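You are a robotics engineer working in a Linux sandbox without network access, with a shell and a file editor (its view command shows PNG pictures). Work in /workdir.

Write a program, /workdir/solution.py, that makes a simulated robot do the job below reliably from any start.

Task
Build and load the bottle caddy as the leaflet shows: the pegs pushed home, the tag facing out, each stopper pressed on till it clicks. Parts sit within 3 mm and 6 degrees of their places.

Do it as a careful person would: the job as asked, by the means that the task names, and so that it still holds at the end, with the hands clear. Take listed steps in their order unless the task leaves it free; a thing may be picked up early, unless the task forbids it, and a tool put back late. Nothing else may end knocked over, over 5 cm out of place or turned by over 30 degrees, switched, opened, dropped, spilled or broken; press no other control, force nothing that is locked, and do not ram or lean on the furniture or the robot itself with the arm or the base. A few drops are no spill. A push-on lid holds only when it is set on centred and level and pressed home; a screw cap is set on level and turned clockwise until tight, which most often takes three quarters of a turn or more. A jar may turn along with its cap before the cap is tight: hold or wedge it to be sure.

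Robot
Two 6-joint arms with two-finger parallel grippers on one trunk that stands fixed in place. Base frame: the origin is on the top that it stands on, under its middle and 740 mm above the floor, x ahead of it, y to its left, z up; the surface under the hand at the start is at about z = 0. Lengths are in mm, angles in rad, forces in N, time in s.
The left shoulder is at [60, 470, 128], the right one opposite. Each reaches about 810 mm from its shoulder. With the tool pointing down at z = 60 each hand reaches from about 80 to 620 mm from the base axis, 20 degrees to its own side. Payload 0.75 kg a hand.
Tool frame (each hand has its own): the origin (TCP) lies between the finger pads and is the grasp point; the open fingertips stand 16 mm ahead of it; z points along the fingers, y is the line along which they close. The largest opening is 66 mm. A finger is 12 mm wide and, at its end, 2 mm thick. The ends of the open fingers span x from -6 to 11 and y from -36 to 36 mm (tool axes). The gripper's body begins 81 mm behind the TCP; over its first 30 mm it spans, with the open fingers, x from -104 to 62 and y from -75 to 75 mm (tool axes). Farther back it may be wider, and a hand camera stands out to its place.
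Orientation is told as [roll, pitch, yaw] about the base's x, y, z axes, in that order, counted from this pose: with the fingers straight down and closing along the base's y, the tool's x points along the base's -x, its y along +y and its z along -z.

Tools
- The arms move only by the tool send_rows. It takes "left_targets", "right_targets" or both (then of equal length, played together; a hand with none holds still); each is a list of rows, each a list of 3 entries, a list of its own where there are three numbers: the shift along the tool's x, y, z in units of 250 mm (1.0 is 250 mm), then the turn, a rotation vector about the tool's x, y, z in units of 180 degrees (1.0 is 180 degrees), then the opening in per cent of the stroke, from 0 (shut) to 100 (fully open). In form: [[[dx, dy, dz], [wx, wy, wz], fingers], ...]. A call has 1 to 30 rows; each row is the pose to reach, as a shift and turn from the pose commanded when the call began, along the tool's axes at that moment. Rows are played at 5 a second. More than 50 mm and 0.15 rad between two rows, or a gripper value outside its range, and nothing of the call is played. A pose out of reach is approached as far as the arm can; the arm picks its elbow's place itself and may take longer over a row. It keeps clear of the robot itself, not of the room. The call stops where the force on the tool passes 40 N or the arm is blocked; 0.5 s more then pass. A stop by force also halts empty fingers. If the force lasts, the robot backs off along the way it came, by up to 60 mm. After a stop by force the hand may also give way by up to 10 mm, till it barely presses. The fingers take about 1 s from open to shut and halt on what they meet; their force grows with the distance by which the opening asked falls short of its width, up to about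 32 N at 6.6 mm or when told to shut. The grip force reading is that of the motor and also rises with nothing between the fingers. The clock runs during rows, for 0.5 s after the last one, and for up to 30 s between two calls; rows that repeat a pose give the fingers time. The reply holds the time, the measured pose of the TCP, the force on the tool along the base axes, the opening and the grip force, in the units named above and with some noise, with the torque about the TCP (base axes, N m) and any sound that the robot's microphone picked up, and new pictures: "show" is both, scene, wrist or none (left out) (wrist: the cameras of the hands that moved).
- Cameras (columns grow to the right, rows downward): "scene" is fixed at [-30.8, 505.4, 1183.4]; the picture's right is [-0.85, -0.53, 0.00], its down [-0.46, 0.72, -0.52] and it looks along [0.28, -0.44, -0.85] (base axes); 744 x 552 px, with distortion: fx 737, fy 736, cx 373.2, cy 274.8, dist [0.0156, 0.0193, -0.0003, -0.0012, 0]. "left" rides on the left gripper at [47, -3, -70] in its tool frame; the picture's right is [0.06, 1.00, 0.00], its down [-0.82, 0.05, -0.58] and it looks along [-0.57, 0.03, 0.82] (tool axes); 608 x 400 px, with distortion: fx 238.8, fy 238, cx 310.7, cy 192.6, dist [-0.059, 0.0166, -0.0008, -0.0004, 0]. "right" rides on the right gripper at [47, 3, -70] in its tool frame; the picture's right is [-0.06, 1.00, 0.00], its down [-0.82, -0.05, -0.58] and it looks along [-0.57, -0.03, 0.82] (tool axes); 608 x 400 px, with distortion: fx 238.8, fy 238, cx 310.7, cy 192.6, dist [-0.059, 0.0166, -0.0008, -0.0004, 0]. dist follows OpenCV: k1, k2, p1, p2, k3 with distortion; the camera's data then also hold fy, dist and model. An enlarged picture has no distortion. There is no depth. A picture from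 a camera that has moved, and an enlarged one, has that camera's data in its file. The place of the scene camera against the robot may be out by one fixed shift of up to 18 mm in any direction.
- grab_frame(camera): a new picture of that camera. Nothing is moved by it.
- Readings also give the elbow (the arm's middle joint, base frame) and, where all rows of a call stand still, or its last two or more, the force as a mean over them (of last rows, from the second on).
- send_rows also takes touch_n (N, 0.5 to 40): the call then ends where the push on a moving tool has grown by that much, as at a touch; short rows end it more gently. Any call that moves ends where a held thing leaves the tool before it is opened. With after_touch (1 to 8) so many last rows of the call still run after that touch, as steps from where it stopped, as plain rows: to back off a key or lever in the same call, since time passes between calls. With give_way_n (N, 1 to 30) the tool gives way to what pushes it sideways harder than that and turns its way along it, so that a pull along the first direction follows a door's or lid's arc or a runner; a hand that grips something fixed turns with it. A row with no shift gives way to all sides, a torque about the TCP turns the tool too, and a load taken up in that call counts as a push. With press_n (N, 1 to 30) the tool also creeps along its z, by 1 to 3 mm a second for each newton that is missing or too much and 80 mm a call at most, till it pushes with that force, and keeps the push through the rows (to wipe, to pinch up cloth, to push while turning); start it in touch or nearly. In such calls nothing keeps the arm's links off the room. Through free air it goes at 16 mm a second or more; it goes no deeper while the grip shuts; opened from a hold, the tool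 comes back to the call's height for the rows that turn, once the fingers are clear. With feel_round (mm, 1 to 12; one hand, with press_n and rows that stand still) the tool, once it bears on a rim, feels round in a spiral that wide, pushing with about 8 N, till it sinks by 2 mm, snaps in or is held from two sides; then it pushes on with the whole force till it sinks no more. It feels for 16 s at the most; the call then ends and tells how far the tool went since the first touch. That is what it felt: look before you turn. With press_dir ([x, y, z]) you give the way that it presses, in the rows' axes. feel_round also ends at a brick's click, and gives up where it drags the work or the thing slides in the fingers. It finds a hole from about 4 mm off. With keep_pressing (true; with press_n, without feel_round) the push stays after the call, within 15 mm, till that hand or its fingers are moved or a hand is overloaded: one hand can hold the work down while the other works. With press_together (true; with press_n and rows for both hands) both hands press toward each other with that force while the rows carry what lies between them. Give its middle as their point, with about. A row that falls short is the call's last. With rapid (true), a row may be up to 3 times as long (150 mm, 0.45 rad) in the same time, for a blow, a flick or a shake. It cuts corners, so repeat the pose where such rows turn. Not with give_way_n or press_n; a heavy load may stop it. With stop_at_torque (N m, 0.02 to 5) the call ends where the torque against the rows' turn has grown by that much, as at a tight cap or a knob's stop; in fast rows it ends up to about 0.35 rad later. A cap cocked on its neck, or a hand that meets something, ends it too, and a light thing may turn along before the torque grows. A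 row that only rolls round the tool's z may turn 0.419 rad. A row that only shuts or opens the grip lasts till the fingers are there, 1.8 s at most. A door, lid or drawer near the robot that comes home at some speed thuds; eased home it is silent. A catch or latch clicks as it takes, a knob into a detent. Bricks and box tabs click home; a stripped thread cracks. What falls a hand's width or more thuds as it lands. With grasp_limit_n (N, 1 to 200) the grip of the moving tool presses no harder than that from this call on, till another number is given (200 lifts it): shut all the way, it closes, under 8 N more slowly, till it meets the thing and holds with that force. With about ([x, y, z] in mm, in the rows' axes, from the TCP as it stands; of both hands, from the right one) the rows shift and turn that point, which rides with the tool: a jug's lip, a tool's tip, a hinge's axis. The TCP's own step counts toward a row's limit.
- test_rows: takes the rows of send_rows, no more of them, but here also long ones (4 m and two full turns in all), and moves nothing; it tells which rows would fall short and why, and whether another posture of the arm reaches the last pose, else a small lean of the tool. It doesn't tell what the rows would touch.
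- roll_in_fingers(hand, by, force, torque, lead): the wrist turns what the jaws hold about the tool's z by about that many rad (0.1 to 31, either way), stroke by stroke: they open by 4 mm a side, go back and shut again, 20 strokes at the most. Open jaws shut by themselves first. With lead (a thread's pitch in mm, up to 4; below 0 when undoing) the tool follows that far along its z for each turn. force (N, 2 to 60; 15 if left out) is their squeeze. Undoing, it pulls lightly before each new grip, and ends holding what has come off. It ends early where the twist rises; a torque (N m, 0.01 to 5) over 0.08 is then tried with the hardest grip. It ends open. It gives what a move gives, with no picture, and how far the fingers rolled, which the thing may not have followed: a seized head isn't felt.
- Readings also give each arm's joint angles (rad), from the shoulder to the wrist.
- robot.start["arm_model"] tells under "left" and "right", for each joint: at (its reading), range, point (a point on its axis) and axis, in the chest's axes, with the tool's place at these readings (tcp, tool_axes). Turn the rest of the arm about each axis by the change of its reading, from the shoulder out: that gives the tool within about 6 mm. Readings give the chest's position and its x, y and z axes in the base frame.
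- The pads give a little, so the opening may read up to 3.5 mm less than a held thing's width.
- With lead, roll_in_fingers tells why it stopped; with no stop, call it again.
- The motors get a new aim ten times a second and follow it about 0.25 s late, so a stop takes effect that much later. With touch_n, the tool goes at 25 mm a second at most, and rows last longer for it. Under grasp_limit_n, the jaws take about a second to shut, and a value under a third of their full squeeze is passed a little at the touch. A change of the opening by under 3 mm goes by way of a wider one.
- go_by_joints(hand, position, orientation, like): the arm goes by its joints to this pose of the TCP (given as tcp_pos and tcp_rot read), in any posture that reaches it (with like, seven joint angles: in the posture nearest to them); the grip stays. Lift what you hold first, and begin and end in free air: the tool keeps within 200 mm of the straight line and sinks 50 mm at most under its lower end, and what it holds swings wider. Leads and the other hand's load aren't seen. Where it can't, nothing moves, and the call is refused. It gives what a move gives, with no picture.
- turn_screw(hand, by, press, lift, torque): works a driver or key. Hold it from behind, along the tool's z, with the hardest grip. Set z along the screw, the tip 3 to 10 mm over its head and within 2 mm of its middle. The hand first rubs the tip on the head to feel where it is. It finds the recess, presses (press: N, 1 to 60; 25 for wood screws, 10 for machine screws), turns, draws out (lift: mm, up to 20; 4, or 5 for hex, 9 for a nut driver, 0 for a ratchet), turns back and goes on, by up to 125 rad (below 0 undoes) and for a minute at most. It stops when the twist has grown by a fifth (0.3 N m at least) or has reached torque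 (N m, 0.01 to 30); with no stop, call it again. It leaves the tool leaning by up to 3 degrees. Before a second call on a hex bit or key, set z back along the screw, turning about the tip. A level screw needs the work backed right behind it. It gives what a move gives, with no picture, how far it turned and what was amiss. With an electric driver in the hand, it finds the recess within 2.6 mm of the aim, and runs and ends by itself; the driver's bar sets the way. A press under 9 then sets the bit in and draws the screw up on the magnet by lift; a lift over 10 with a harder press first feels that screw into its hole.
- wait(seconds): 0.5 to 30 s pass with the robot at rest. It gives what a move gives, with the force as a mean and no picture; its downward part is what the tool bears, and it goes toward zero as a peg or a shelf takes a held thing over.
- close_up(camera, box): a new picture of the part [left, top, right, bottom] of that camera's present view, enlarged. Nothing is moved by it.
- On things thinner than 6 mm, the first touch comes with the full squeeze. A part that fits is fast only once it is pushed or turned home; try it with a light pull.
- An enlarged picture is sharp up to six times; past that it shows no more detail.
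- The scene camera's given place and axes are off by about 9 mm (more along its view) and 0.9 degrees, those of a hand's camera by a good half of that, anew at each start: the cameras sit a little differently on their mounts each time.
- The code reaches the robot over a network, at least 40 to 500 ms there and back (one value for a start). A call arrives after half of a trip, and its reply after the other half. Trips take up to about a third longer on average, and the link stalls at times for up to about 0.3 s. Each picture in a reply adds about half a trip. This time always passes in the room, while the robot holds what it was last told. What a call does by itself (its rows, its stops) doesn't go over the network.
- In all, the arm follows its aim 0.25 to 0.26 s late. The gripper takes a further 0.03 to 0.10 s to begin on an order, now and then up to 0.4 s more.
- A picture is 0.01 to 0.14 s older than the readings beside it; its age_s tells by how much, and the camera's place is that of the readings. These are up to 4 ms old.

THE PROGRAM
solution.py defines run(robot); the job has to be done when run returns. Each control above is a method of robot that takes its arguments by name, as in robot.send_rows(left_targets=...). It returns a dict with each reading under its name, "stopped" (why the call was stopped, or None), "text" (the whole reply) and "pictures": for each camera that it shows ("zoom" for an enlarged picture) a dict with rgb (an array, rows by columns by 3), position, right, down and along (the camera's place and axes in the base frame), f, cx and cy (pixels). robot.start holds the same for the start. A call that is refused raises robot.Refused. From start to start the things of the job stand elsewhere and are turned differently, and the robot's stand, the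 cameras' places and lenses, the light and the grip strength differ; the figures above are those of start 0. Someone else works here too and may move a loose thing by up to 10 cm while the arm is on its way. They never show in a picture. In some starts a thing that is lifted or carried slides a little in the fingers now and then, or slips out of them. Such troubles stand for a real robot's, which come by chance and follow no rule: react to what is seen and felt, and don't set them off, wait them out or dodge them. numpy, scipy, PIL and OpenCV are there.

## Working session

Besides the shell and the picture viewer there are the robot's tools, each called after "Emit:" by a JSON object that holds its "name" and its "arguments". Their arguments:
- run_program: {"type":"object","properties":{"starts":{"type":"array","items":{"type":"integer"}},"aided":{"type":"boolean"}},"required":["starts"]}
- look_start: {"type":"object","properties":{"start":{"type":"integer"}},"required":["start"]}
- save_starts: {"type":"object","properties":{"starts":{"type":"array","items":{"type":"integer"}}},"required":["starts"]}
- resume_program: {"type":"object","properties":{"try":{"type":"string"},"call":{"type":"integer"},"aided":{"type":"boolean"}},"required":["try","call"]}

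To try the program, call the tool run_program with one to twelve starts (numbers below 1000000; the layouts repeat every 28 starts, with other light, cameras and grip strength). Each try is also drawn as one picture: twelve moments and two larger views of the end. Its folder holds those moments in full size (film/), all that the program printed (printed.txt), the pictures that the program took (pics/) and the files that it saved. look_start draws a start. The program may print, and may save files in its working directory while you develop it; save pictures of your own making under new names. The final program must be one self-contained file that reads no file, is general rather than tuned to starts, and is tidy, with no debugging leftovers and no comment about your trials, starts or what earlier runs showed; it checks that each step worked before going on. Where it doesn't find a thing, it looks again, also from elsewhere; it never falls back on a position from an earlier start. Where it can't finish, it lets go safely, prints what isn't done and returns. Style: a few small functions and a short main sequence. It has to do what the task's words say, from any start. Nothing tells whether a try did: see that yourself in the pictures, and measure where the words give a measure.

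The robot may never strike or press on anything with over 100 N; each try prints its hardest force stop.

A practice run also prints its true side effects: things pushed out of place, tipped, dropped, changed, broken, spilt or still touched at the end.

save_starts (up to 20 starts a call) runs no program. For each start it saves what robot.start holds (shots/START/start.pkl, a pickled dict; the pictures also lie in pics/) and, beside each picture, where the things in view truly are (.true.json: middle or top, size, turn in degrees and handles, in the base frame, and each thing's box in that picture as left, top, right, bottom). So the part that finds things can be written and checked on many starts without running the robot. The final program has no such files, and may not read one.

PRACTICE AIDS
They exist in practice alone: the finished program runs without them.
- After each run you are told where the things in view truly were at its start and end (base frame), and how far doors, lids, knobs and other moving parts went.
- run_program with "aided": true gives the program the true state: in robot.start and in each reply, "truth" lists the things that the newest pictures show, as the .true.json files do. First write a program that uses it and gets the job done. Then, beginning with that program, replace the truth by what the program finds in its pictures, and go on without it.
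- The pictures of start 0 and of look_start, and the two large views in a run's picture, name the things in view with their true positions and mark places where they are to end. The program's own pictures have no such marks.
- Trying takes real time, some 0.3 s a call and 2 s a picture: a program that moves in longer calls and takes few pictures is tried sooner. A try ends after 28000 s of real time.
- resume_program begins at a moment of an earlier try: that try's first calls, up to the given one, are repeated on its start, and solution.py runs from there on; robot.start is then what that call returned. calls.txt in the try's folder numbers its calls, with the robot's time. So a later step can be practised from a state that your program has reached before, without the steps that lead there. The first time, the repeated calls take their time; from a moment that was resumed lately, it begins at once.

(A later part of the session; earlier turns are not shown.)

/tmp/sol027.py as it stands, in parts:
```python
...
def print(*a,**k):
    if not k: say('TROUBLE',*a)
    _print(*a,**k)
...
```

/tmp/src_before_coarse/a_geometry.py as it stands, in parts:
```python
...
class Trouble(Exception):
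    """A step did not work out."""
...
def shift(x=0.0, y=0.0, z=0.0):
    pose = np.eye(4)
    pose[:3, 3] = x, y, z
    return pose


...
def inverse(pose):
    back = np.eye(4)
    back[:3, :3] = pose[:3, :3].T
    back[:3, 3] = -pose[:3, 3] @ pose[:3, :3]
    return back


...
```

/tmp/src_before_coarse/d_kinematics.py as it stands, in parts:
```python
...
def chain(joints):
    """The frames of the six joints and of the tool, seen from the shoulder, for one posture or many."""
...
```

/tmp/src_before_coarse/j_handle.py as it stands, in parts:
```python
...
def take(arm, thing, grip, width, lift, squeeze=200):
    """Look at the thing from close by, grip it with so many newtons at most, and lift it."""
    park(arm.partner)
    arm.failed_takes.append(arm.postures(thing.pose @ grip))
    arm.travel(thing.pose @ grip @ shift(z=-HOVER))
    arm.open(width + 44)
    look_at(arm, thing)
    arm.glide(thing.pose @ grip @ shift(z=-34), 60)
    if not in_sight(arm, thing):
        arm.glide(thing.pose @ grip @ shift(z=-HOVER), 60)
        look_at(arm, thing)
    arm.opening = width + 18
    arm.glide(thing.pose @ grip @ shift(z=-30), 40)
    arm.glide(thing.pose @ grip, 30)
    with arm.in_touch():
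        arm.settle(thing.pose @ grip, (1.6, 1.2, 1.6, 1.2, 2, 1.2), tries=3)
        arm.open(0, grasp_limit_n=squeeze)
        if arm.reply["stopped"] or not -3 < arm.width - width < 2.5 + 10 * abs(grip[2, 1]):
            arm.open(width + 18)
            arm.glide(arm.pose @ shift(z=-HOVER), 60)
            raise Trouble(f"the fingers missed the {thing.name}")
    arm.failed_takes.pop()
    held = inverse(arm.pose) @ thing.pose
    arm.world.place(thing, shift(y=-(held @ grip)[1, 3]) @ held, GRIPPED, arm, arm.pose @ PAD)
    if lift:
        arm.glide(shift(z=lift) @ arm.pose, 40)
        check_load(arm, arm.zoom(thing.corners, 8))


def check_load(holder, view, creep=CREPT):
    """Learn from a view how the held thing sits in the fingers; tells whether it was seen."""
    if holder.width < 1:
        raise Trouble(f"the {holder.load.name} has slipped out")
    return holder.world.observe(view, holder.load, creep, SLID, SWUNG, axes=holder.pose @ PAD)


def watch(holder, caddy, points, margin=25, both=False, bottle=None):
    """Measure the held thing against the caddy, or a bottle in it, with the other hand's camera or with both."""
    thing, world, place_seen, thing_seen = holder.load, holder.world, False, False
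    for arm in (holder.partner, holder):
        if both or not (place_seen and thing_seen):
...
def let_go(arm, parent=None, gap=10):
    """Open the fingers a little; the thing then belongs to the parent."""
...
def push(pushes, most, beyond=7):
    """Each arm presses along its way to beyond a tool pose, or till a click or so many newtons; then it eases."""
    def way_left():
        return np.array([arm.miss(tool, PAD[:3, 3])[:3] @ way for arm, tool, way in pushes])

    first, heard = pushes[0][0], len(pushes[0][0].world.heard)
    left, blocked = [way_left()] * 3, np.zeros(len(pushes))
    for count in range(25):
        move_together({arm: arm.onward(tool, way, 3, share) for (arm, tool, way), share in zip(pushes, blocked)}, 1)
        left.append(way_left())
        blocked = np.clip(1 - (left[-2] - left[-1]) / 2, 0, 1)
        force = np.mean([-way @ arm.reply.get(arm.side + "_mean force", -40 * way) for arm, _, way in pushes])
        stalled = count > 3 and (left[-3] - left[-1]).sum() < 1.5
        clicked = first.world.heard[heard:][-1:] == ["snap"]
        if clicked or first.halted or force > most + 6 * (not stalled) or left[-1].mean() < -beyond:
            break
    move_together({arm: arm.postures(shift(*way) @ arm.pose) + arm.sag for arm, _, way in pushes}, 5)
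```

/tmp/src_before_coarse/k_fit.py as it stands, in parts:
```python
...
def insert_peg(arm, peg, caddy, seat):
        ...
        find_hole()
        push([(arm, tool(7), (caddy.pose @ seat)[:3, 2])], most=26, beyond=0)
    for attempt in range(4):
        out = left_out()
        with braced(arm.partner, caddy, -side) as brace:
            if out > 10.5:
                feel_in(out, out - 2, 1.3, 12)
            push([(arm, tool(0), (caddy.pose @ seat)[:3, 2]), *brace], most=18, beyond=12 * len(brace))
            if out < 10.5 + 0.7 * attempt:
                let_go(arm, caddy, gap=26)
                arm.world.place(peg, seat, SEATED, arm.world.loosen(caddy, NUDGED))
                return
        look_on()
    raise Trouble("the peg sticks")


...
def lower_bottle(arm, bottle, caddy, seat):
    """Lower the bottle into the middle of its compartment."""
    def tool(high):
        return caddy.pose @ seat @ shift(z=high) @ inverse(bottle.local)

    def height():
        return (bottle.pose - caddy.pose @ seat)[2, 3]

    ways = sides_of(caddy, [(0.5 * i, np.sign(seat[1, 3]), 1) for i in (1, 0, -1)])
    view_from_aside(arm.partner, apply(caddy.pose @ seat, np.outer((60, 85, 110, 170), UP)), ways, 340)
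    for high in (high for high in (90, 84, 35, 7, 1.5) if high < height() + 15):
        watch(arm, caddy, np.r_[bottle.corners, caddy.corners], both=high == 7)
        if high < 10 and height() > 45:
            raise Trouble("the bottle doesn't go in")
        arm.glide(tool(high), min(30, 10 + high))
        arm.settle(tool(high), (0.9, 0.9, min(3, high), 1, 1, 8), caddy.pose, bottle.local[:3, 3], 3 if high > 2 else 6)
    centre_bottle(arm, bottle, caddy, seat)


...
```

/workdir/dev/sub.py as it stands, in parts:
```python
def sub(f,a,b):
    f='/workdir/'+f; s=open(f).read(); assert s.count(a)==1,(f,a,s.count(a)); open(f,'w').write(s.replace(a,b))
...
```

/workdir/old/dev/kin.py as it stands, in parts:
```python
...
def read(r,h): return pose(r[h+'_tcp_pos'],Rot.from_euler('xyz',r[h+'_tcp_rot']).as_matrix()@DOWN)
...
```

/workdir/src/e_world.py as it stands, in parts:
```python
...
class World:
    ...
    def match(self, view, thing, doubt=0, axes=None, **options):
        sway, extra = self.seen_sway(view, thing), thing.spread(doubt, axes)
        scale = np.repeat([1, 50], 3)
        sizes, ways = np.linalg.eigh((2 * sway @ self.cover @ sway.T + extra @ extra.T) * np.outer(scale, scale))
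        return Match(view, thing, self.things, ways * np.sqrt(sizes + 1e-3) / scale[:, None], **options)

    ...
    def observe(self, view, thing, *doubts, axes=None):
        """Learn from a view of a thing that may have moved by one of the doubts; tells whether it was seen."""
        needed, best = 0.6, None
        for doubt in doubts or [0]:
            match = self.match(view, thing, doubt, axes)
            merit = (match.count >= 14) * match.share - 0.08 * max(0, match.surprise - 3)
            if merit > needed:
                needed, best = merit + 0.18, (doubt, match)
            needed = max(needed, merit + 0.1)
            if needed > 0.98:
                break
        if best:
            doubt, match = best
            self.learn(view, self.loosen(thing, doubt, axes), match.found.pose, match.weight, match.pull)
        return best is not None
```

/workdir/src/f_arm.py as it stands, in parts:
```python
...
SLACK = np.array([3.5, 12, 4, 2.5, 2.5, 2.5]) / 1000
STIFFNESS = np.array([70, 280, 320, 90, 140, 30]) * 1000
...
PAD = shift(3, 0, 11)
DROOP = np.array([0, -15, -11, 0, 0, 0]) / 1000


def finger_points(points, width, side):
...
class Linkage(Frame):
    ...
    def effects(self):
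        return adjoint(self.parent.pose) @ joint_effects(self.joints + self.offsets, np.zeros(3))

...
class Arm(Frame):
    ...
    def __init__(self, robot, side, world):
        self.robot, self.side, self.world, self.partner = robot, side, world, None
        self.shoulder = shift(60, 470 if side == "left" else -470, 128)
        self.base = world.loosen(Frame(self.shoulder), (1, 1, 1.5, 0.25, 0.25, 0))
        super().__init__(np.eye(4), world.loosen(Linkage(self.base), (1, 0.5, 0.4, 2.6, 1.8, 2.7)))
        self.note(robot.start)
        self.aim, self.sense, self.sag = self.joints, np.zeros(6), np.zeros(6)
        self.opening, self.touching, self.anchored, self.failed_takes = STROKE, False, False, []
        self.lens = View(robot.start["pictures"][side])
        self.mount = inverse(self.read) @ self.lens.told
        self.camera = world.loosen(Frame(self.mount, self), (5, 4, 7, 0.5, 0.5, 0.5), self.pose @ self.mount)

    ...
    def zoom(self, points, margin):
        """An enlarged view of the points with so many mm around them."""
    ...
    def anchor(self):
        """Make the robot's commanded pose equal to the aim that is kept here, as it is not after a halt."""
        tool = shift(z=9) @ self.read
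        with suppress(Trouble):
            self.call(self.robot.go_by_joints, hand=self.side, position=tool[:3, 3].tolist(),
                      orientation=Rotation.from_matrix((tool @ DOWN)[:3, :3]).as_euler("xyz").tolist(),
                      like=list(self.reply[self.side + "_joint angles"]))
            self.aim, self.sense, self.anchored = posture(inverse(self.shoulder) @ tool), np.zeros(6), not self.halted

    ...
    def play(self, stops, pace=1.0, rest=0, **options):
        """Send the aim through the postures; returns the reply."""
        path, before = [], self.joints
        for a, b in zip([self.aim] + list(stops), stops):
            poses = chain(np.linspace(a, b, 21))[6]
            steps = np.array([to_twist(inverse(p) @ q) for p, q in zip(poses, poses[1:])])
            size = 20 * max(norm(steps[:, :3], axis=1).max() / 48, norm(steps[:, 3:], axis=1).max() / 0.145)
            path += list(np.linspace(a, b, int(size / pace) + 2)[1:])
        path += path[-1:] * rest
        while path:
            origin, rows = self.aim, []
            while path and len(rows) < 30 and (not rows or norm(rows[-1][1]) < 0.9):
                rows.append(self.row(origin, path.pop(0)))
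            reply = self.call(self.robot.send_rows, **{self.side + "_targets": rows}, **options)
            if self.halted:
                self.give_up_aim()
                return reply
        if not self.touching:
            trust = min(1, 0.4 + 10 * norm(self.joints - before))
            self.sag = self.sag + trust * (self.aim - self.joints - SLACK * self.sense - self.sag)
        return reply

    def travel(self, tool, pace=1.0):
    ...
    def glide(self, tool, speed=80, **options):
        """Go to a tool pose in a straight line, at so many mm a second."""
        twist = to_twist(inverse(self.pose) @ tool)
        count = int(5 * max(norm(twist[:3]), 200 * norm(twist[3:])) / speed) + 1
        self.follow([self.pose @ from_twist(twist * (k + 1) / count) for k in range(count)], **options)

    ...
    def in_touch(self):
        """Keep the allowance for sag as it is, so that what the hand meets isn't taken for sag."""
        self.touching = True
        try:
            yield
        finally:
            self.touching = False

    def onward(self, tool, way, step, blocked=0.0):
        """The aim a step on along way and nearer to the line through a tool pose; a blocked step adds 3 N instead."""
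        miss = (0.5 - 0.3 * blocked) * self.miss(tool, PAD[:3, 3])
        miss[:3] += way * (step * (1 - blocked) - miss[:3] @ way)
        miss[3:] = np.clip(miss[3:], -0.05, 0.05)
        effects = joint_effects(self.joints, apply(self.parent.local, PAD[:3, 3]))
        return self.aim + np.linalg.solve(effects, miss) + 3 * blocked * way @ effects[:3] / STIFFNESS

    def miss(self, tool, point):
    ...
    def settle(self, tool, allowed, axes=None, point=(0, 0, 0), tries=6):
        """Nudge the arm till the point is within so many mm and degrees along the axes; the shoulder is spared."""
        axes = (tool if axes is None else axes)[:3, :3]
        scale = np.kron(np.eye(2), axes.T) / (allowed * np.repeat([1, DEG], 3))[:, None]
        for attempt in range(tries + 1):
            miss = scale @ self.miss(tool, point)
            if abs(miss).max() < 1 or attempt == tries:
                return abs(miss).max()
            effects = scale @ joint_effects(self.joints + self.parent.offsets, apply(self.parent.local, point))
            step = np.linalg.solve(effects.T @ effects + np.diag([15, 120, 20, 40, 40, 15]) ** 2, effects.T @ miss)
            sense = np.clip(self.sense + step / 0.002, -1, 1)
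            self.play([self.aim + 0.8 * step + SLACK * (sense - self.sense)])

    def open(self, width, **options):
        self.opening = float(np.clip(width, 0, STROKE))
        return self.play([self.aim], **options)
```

```bash
cd /workdir; cat > /tmp/e3.py <<'EOF'
exec(open('/workdir/dev/sub.py').read())
sub('src/f_arm.py','''DROOP = np.array([0, -15, -11, 0, 0, 0]) / 1000
''','''DROOP = np.array([0, -15, -11, 0, 0, 0]) / 1000
LEAD = 52.0  # an aim much farther than this from the tool is dropped by the robot
''')
sub('src/f_arm.py','''        self.aim, self.sense, self.sag = self.joints, np.zeros(6), np.zeros(6)
''','''        self.aim, self.sense, self.sag = self.joints, np.zeros(6), DROOP
''')
sub('src/f_arm.py','''        tool = shift(z=9) @ self.read
        with suppress''','''        tool, self.sag = shift(z=9) @ self.read, DROOP
        with suppress''')
sub('src/f_arm.py','''            self.sag = self.sag + trust * (self.aim - self.joints - SLACK * self.sense - self.sag)
''','''            self.sag = self.sag + trust * (self.aim - self.joints - SLACK * self.sense - self.sag)
            self.anchored &= abs(self.sag - DROOP).max() < 0.04
''')
sub('src/f_arm.py','''        return self.aim + np.linalg.solve(effects, miss) + 3 * blocked * way @ effects[:3] / STIFFNESS
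''','''        aim = self.aim + np.linalg.solve(effects, miss) + 3 * blocked * way @ effects[:3] / STIFFNESS
        return self.joints + (aim - self.joints) * LEAD / max(LEAD, self.lead(aim))

    def lead(self, aim):
        """How far an aim lies from where the tool has got to."""
        return norm((chain(aim)[6] - chain(self.joints)[6])[:3, 3])
''')
sub('src/f_arm.py','''            if abs(miss).max() < 1 or attempt == tries:
''','''            if abs(miss).max() < 1 or attempt == tries or self.halted:
''')
sub('src/j_handle.py','''        if clicked or first.halted or force > most + 6 * (not stalled) or left[-1].mean() < -beyond:
''','''        spent = force > most + 6 * (not stalled) or any(arm.lead(arm.aim) > LEAD - 1 for arm, _, _ in pushes)
        if clicked or spent or first.halted or left[-1].mean() < -beyond:
''')
sub('src/j_handle.py','''    if lift:
        arm.glide(shift(z=lift) @ arm.pose, 40)
        check_load(arm, arm.zoom(thing.corners, 8))
''','''    if lift:
        lift_load(arm, lift)


def lift_load(arm, height):
    """Lift the thing in the fingers; if it slides far in them, set it back on the table to be gripped anew."""
    thing = arm.load
    start, held_at = thing.pose, inverse(thing.local) @ PAD
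    arm.glide(shift(z=height) @ arm.pose, 40)
    check_load(arm, arm.zoom(thing.corners, 8))
    if thing.shape not in SLOTS and norm((inverse(thing.local) @ PAD - held_at)[:3, 3]) > 9:
        with arm.in_touch():
            arm.glide(shift(z=(start - thing.pose)[2, 3] - 2) @ arm.pose, 12)
        let_go(arm, gap=18)
        raise Trouble(f"the {thing.name} has slid in the fingers")
''')
sub('src/k_fit.py','''            if out < 10.5 + 0.7 * attempt:
''','''            if norm((peg.pose - caddy.pose @ seat)[:3, 3]) > 22:
                raise Trouble("the peg has left its hole")
            if out < 10.5 + 0.7 * attempt:
''')
sub('src/e_world.py','''            needed = max(needed, merit + 0.1)
''','''            needed = max(needed, merit + 0.1 + 3 / max(match.count, 14))
''')
EOF
python3 /tmp/e3.py; grep -n "settle(" src/* | grep -v "def " | cut -c1-90; python3 dev/unused.py; awk 'length>120{print FILENAME": "FNR}' src/*
```

```text
src/j_handle.py:50:        arm.settle(thing.pose @ grip, (1.6, 1.2, 1.6, 1.2, 2, 1.2), tri
src/j_handle.py:121:    arm.settle(caddy.pose @ shift(*-8 * way) @ tool, (1.5, 1.5, 2, 3, 
src/k_fit.py:33:        arm.settle(tool(-3, tilt, -1.2), (1.1, 0.7, 1.5, 1, 1, 0.6), board
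src/k_fit.py:39:            arm.settle(tool(6, tilt, 0.8), (1.1, 0.7, 1.5, 1, 1, 1), board
src/k_fit.py:111:            arm.settle(tool(29), (0.7, 0.7, 2, 1.5, 1.5, 3), peg.pose, ap
src/k_fit.py:155:        arm.settle(tool(29, -2.5), (0.6, 1.5, 2, 1, 1, 1), tag.pose, tag.
src/k_fit.py:182:        arm.settle(tool(high), (0.9, 0.9, min(3, high), 1, 1, 8), caddy.p
src/k_fit.py:202:        arm.settle(goal, (0.6, 0.6, 1, 1, 1, 8), caddy.pose, bottle.local
src/k_fit.py:223:        arm.settle(tool(14), (0.9, 0.9, 2, 1.2, 1.2, 5), caddy.pose, stop
unused ['run', '_']
undefined {'reason', 'refusal', 'trouble'}
long slot_in 53
long insert_peg 47
spread ['axes']
finger_edges ['others']
long route 32
```

```bash
cd /workdir; python3 - <<'EOF'
import glob,numpy as np,re
def pick(sh,c,k):
    need,b=0.6,None
    for i,m in enumerate(sh):
        m*=c>=14
        if m>need: need,b=m+.18,i
        need=max(need,m+.1+k/max(c,14))
    return b
for p in sorted(glob.glob('/workdir/runs/0[23]*/log.txt')):
    if p[14:17]<'025': continue
    for l in open(p):
        m=re.match(r'o\d+ c(\d+) (\w+) ([\d. ]+) /(\d+) s',l)
        if m:
            sh=list(map(float,m[3].split())); c=int(m[4])
            if pick(sh,c,0)!=pick(sh,c,3): print(p[14:-8],l.split(' rel')[0].strip()[:100],pick(sh,c,0),pick(sh,c,3))
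EOF
```

```text
025_start147 o2 c29 divider 0.76 0.81 0.97 /31 s0.4 [ 0.1 0.3 0.3 0.3 -0.1 -0. ] 2 0
025_start165 o70 c288 peg 0.59 0.74 /58 s2.4 [-1.9 1.1 -1.6 -3.3 -9.3 6.1] 1 None
025_start174 o122 c511 bottle 0.56 0.72 0.38 /32 s0.9 [ -6.2 -10.6 1.6 -3.4 1.8 -0. ] 1 None
025_start176 o58 c237 peg 0.72 0.94 /17 s1.4 [-0. -0.5 -0.1 2.9 2.2 4.2] 1 0
026_start198 o57 c246 tag 0.54 0.71 0.54 /41 s1.6 [ 3.2 0.9 -2.1 0.1 -3.2 1. ] 1 None
026_start199 o136 c569 stopper 0.71 0.78 0.95 /38 s0.9 [-7.7 -0.1 -0.9 -0.5 19.3 0.4] 2 0
027_start240 o153 c613 stopper 0.75 0.83 0.93 /40 s0.3 [-1.4 1.2 -1. 1.1 0.4 0.7] 2 0
028_start199 o36 c151 peg 0.57 0.69 0.46 /35 s0.9 [ 3.9 -0.1 -0.3 -0.4 2.1 -0.1] 1 None
029_start246 o173 c730 peg 0.57 0.70 /89 s1.4 [ 1.3 0.2 0.4 10. -3. 0.4] 1 None
030_start254 o97 c430 bottle 0.56 0.69 0.57 /35 s2.0 [ 5.6 -12.3 2.4 -5.3 -3.5 1.2] 1 None
030_start255 o51 c194 peg 0.69 0.72 0.88 /24 s0.4 [ 0.7 0.2 0.4 0.9 -3.8 -0.1] 2 0
030_start258 o74 c325 peg 0.61 0.79 0.90 /52 s0.5 [-1.5 -0.5 1.4 0.1 -2.9 -0.1] 2 0
030_start262 o46 c212 peg 0.70 0.76 0.88 /24 s0.3 [-0.5 0.4 -0.1 0. 0. -0.6] 2 0
030_start264 o106 c438 bottle 0.59 0.61 0.73 /33 s1.4 [-11. 6.6 12.6 2.4 4.1 0. ] 2 None
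```

```bash
cd /workdir; python3 - <<'EOF'
import glob,numpy as np,re
def pick(sh,c,k):
    need,b=0.6,None
    for i,m in enumerate(sh):
        m*=c>=14
        if m>need: need,b=m+.18,i
        need=max(need,m+.1,k)
    return b
for p in sorted(glob.glob('/workdir/runs/0[23]*/log.txt')):
    if p[14:17]<'024': continue
    for l in open(p):
        m=re.match(r'o\d+ c(\d+) (\w+) ([\d. ]+) /(\d+) s',l)
        if m:
            sh=list(map(float,m[3].split())); c=int(m[4])
            if pick(sh,c,0)!=pick(sh,c,.75): print(p[14:-8],l.split(' rel')[0].strip()[:100],pick(sh,c,0),pick(sh,c,.75))
EOF
```

```text
024_start153 o52 c232 peg 0.39 0.68 /56 s2.2 [ 4.9 1.8 1.2 -5.2 -8.3 -1.8] 1 None
024_start153 o144 c610 stopper 0.60 0.74 0.79 /19 s0.5 [ 1.2 0.4 0.3 -3.6 3.8 0.8] 1 None
024_start161 o152 c592 stopper 0.60 0.71 0.74 /65 s1.9 [ 1.8 0.8 -1.2 -0.5 -4.2 0. ] 1 None
025_start165 o70 c288 peg 0.59 0.74 /58 s2.4 [-1.9 1.1 -1.6 -3.3 -9.3 6.1] 1 None
025_start172 o66 c281 peg 0.50 0.68 /40 s2.0 [-0.3 -2.1 0.6 -5.5 3. 5.2] 1 None
025_start174 o122 c511 bottle 0.56 0.72 0.38 /32 s0.9 [ -6.2 -10.6 1.6 -3.4 1.8 -0. ] 1 None
026_start196 o112 c482 bottle 0.47 0.73 0.36 /33 s2.0 [ 1.5 -1. -8.5 -0. 0.4 -0.1] 1 None
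026_start198 o57 c246 tag 0.54 0.71 0.54 /41 s1.6 [ 3.2 0.9 -2.1 0.1 -3.2 1. ] 1 None
027_start238 o72 c342 tag 0.56 0.74 0.74 /43 s1.1 [ 2.1 -0.5 -2.7 -0. -3.8 0.4] 1 None
028_start199 o36 c151 peg 0.57 0.69 0.46 /35 s0.9 [ 3.9 -0.1 -0.3 -0.4 2.1 -0.1] 1 None
029_start245 o49 c227 caddy 0.22 0.70 /79 s3.7 [ 6.2 -0.3 2.4 -0.1 1.2 1.5] 1 None
029_start246 o173 c730 peg 0.57 0.70 /89 s1.4 [ 1.3 0.2 0.4 10. -3. 0.4] 1 None
029_start247 o48 c222 peg 0.17 0.65 0.70 /46 s2.4 [ -3.7 3.7 -1.3 -3.8 14.5 -10.5] 1 None
029_start251 o66 c284 stand 0.20 0.75 0.75 /246 s1.3 [-1. -4.2 0.5 0.2 0. 0.7] 1 None
029_start252 o93 c393 bottle 0.48 0.72 0.47 /29 s1.6 [ 5.3 -2.2 -0.3 -1.6 -1.8 -0.3] 1 None
030_start254 o97 c430 bottle 0.56 0.69 0.57 /35 s2.0 [ 5.6 -12.3 2.4 -5.3 -3.5 1.2] 1 None
030_start256 o58 c281 stand 0.20 0.72 0.72 /218 s1.2 [-0.7 -3.6 0.7 0.1 0.1 0.3] 1 None
030_start258 o72 c316 peg 0.09 0.72 0.81 /43 s0.5 [-2.6 -0.3 1.7 0.2 2.9 -1.2] 1 None
030_start259 o107 c450 bottle 0.55 0.73 0.73 /44 s0.9 [-2.4 2. 1.1 0.7 0.6 -0.2] 1 None
030_start262 o58 c271 caddy 0.39 0.70 /111 s1.0 [12.6 -0.4 0.2 -0. 0.1 2.9] 1 None
030_start264 o67 c295 bottle 0.51 0.70 0.61 /50 s0.6 [-2.2 1.4 -1.1 0.3 0.7 0. ] 1 None
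030_start264 o106 c438 bottle 0.59 0.61 0.73 /33 s1.4 [-11. 6.6 12.6 2.4 4.1 0. ] 2 None
```

```bash
cd /workdir; cat > /tmp/e4.py <<'EOF'
exec(open('/workdir/dev/sub.py').read())
sub('src/e_world.py','merit + 0.1 + 3 / max(match.count, 14))','merit + 0.1)')
sub('src/k_fit.py','''        watch(arm, caddy, np.r_[bottle.corners, caddy.corners], both=high == 7)
''','''        if height() > 20:
            watch(arm, caddy, np.r_[bottle.corners, caddy.corners], both=high == 7)
''')
EOF
python3 /tmp/e4.py; ./build.sh dev/m_common.py dev/m_all.py; python3 dev/t1.py "(2,)" | tail -5
```

```text
2 B1.4/31(l lean30 room4.4) f0 l>ing B1.3/32(r lean15 room2.8) 21s
```

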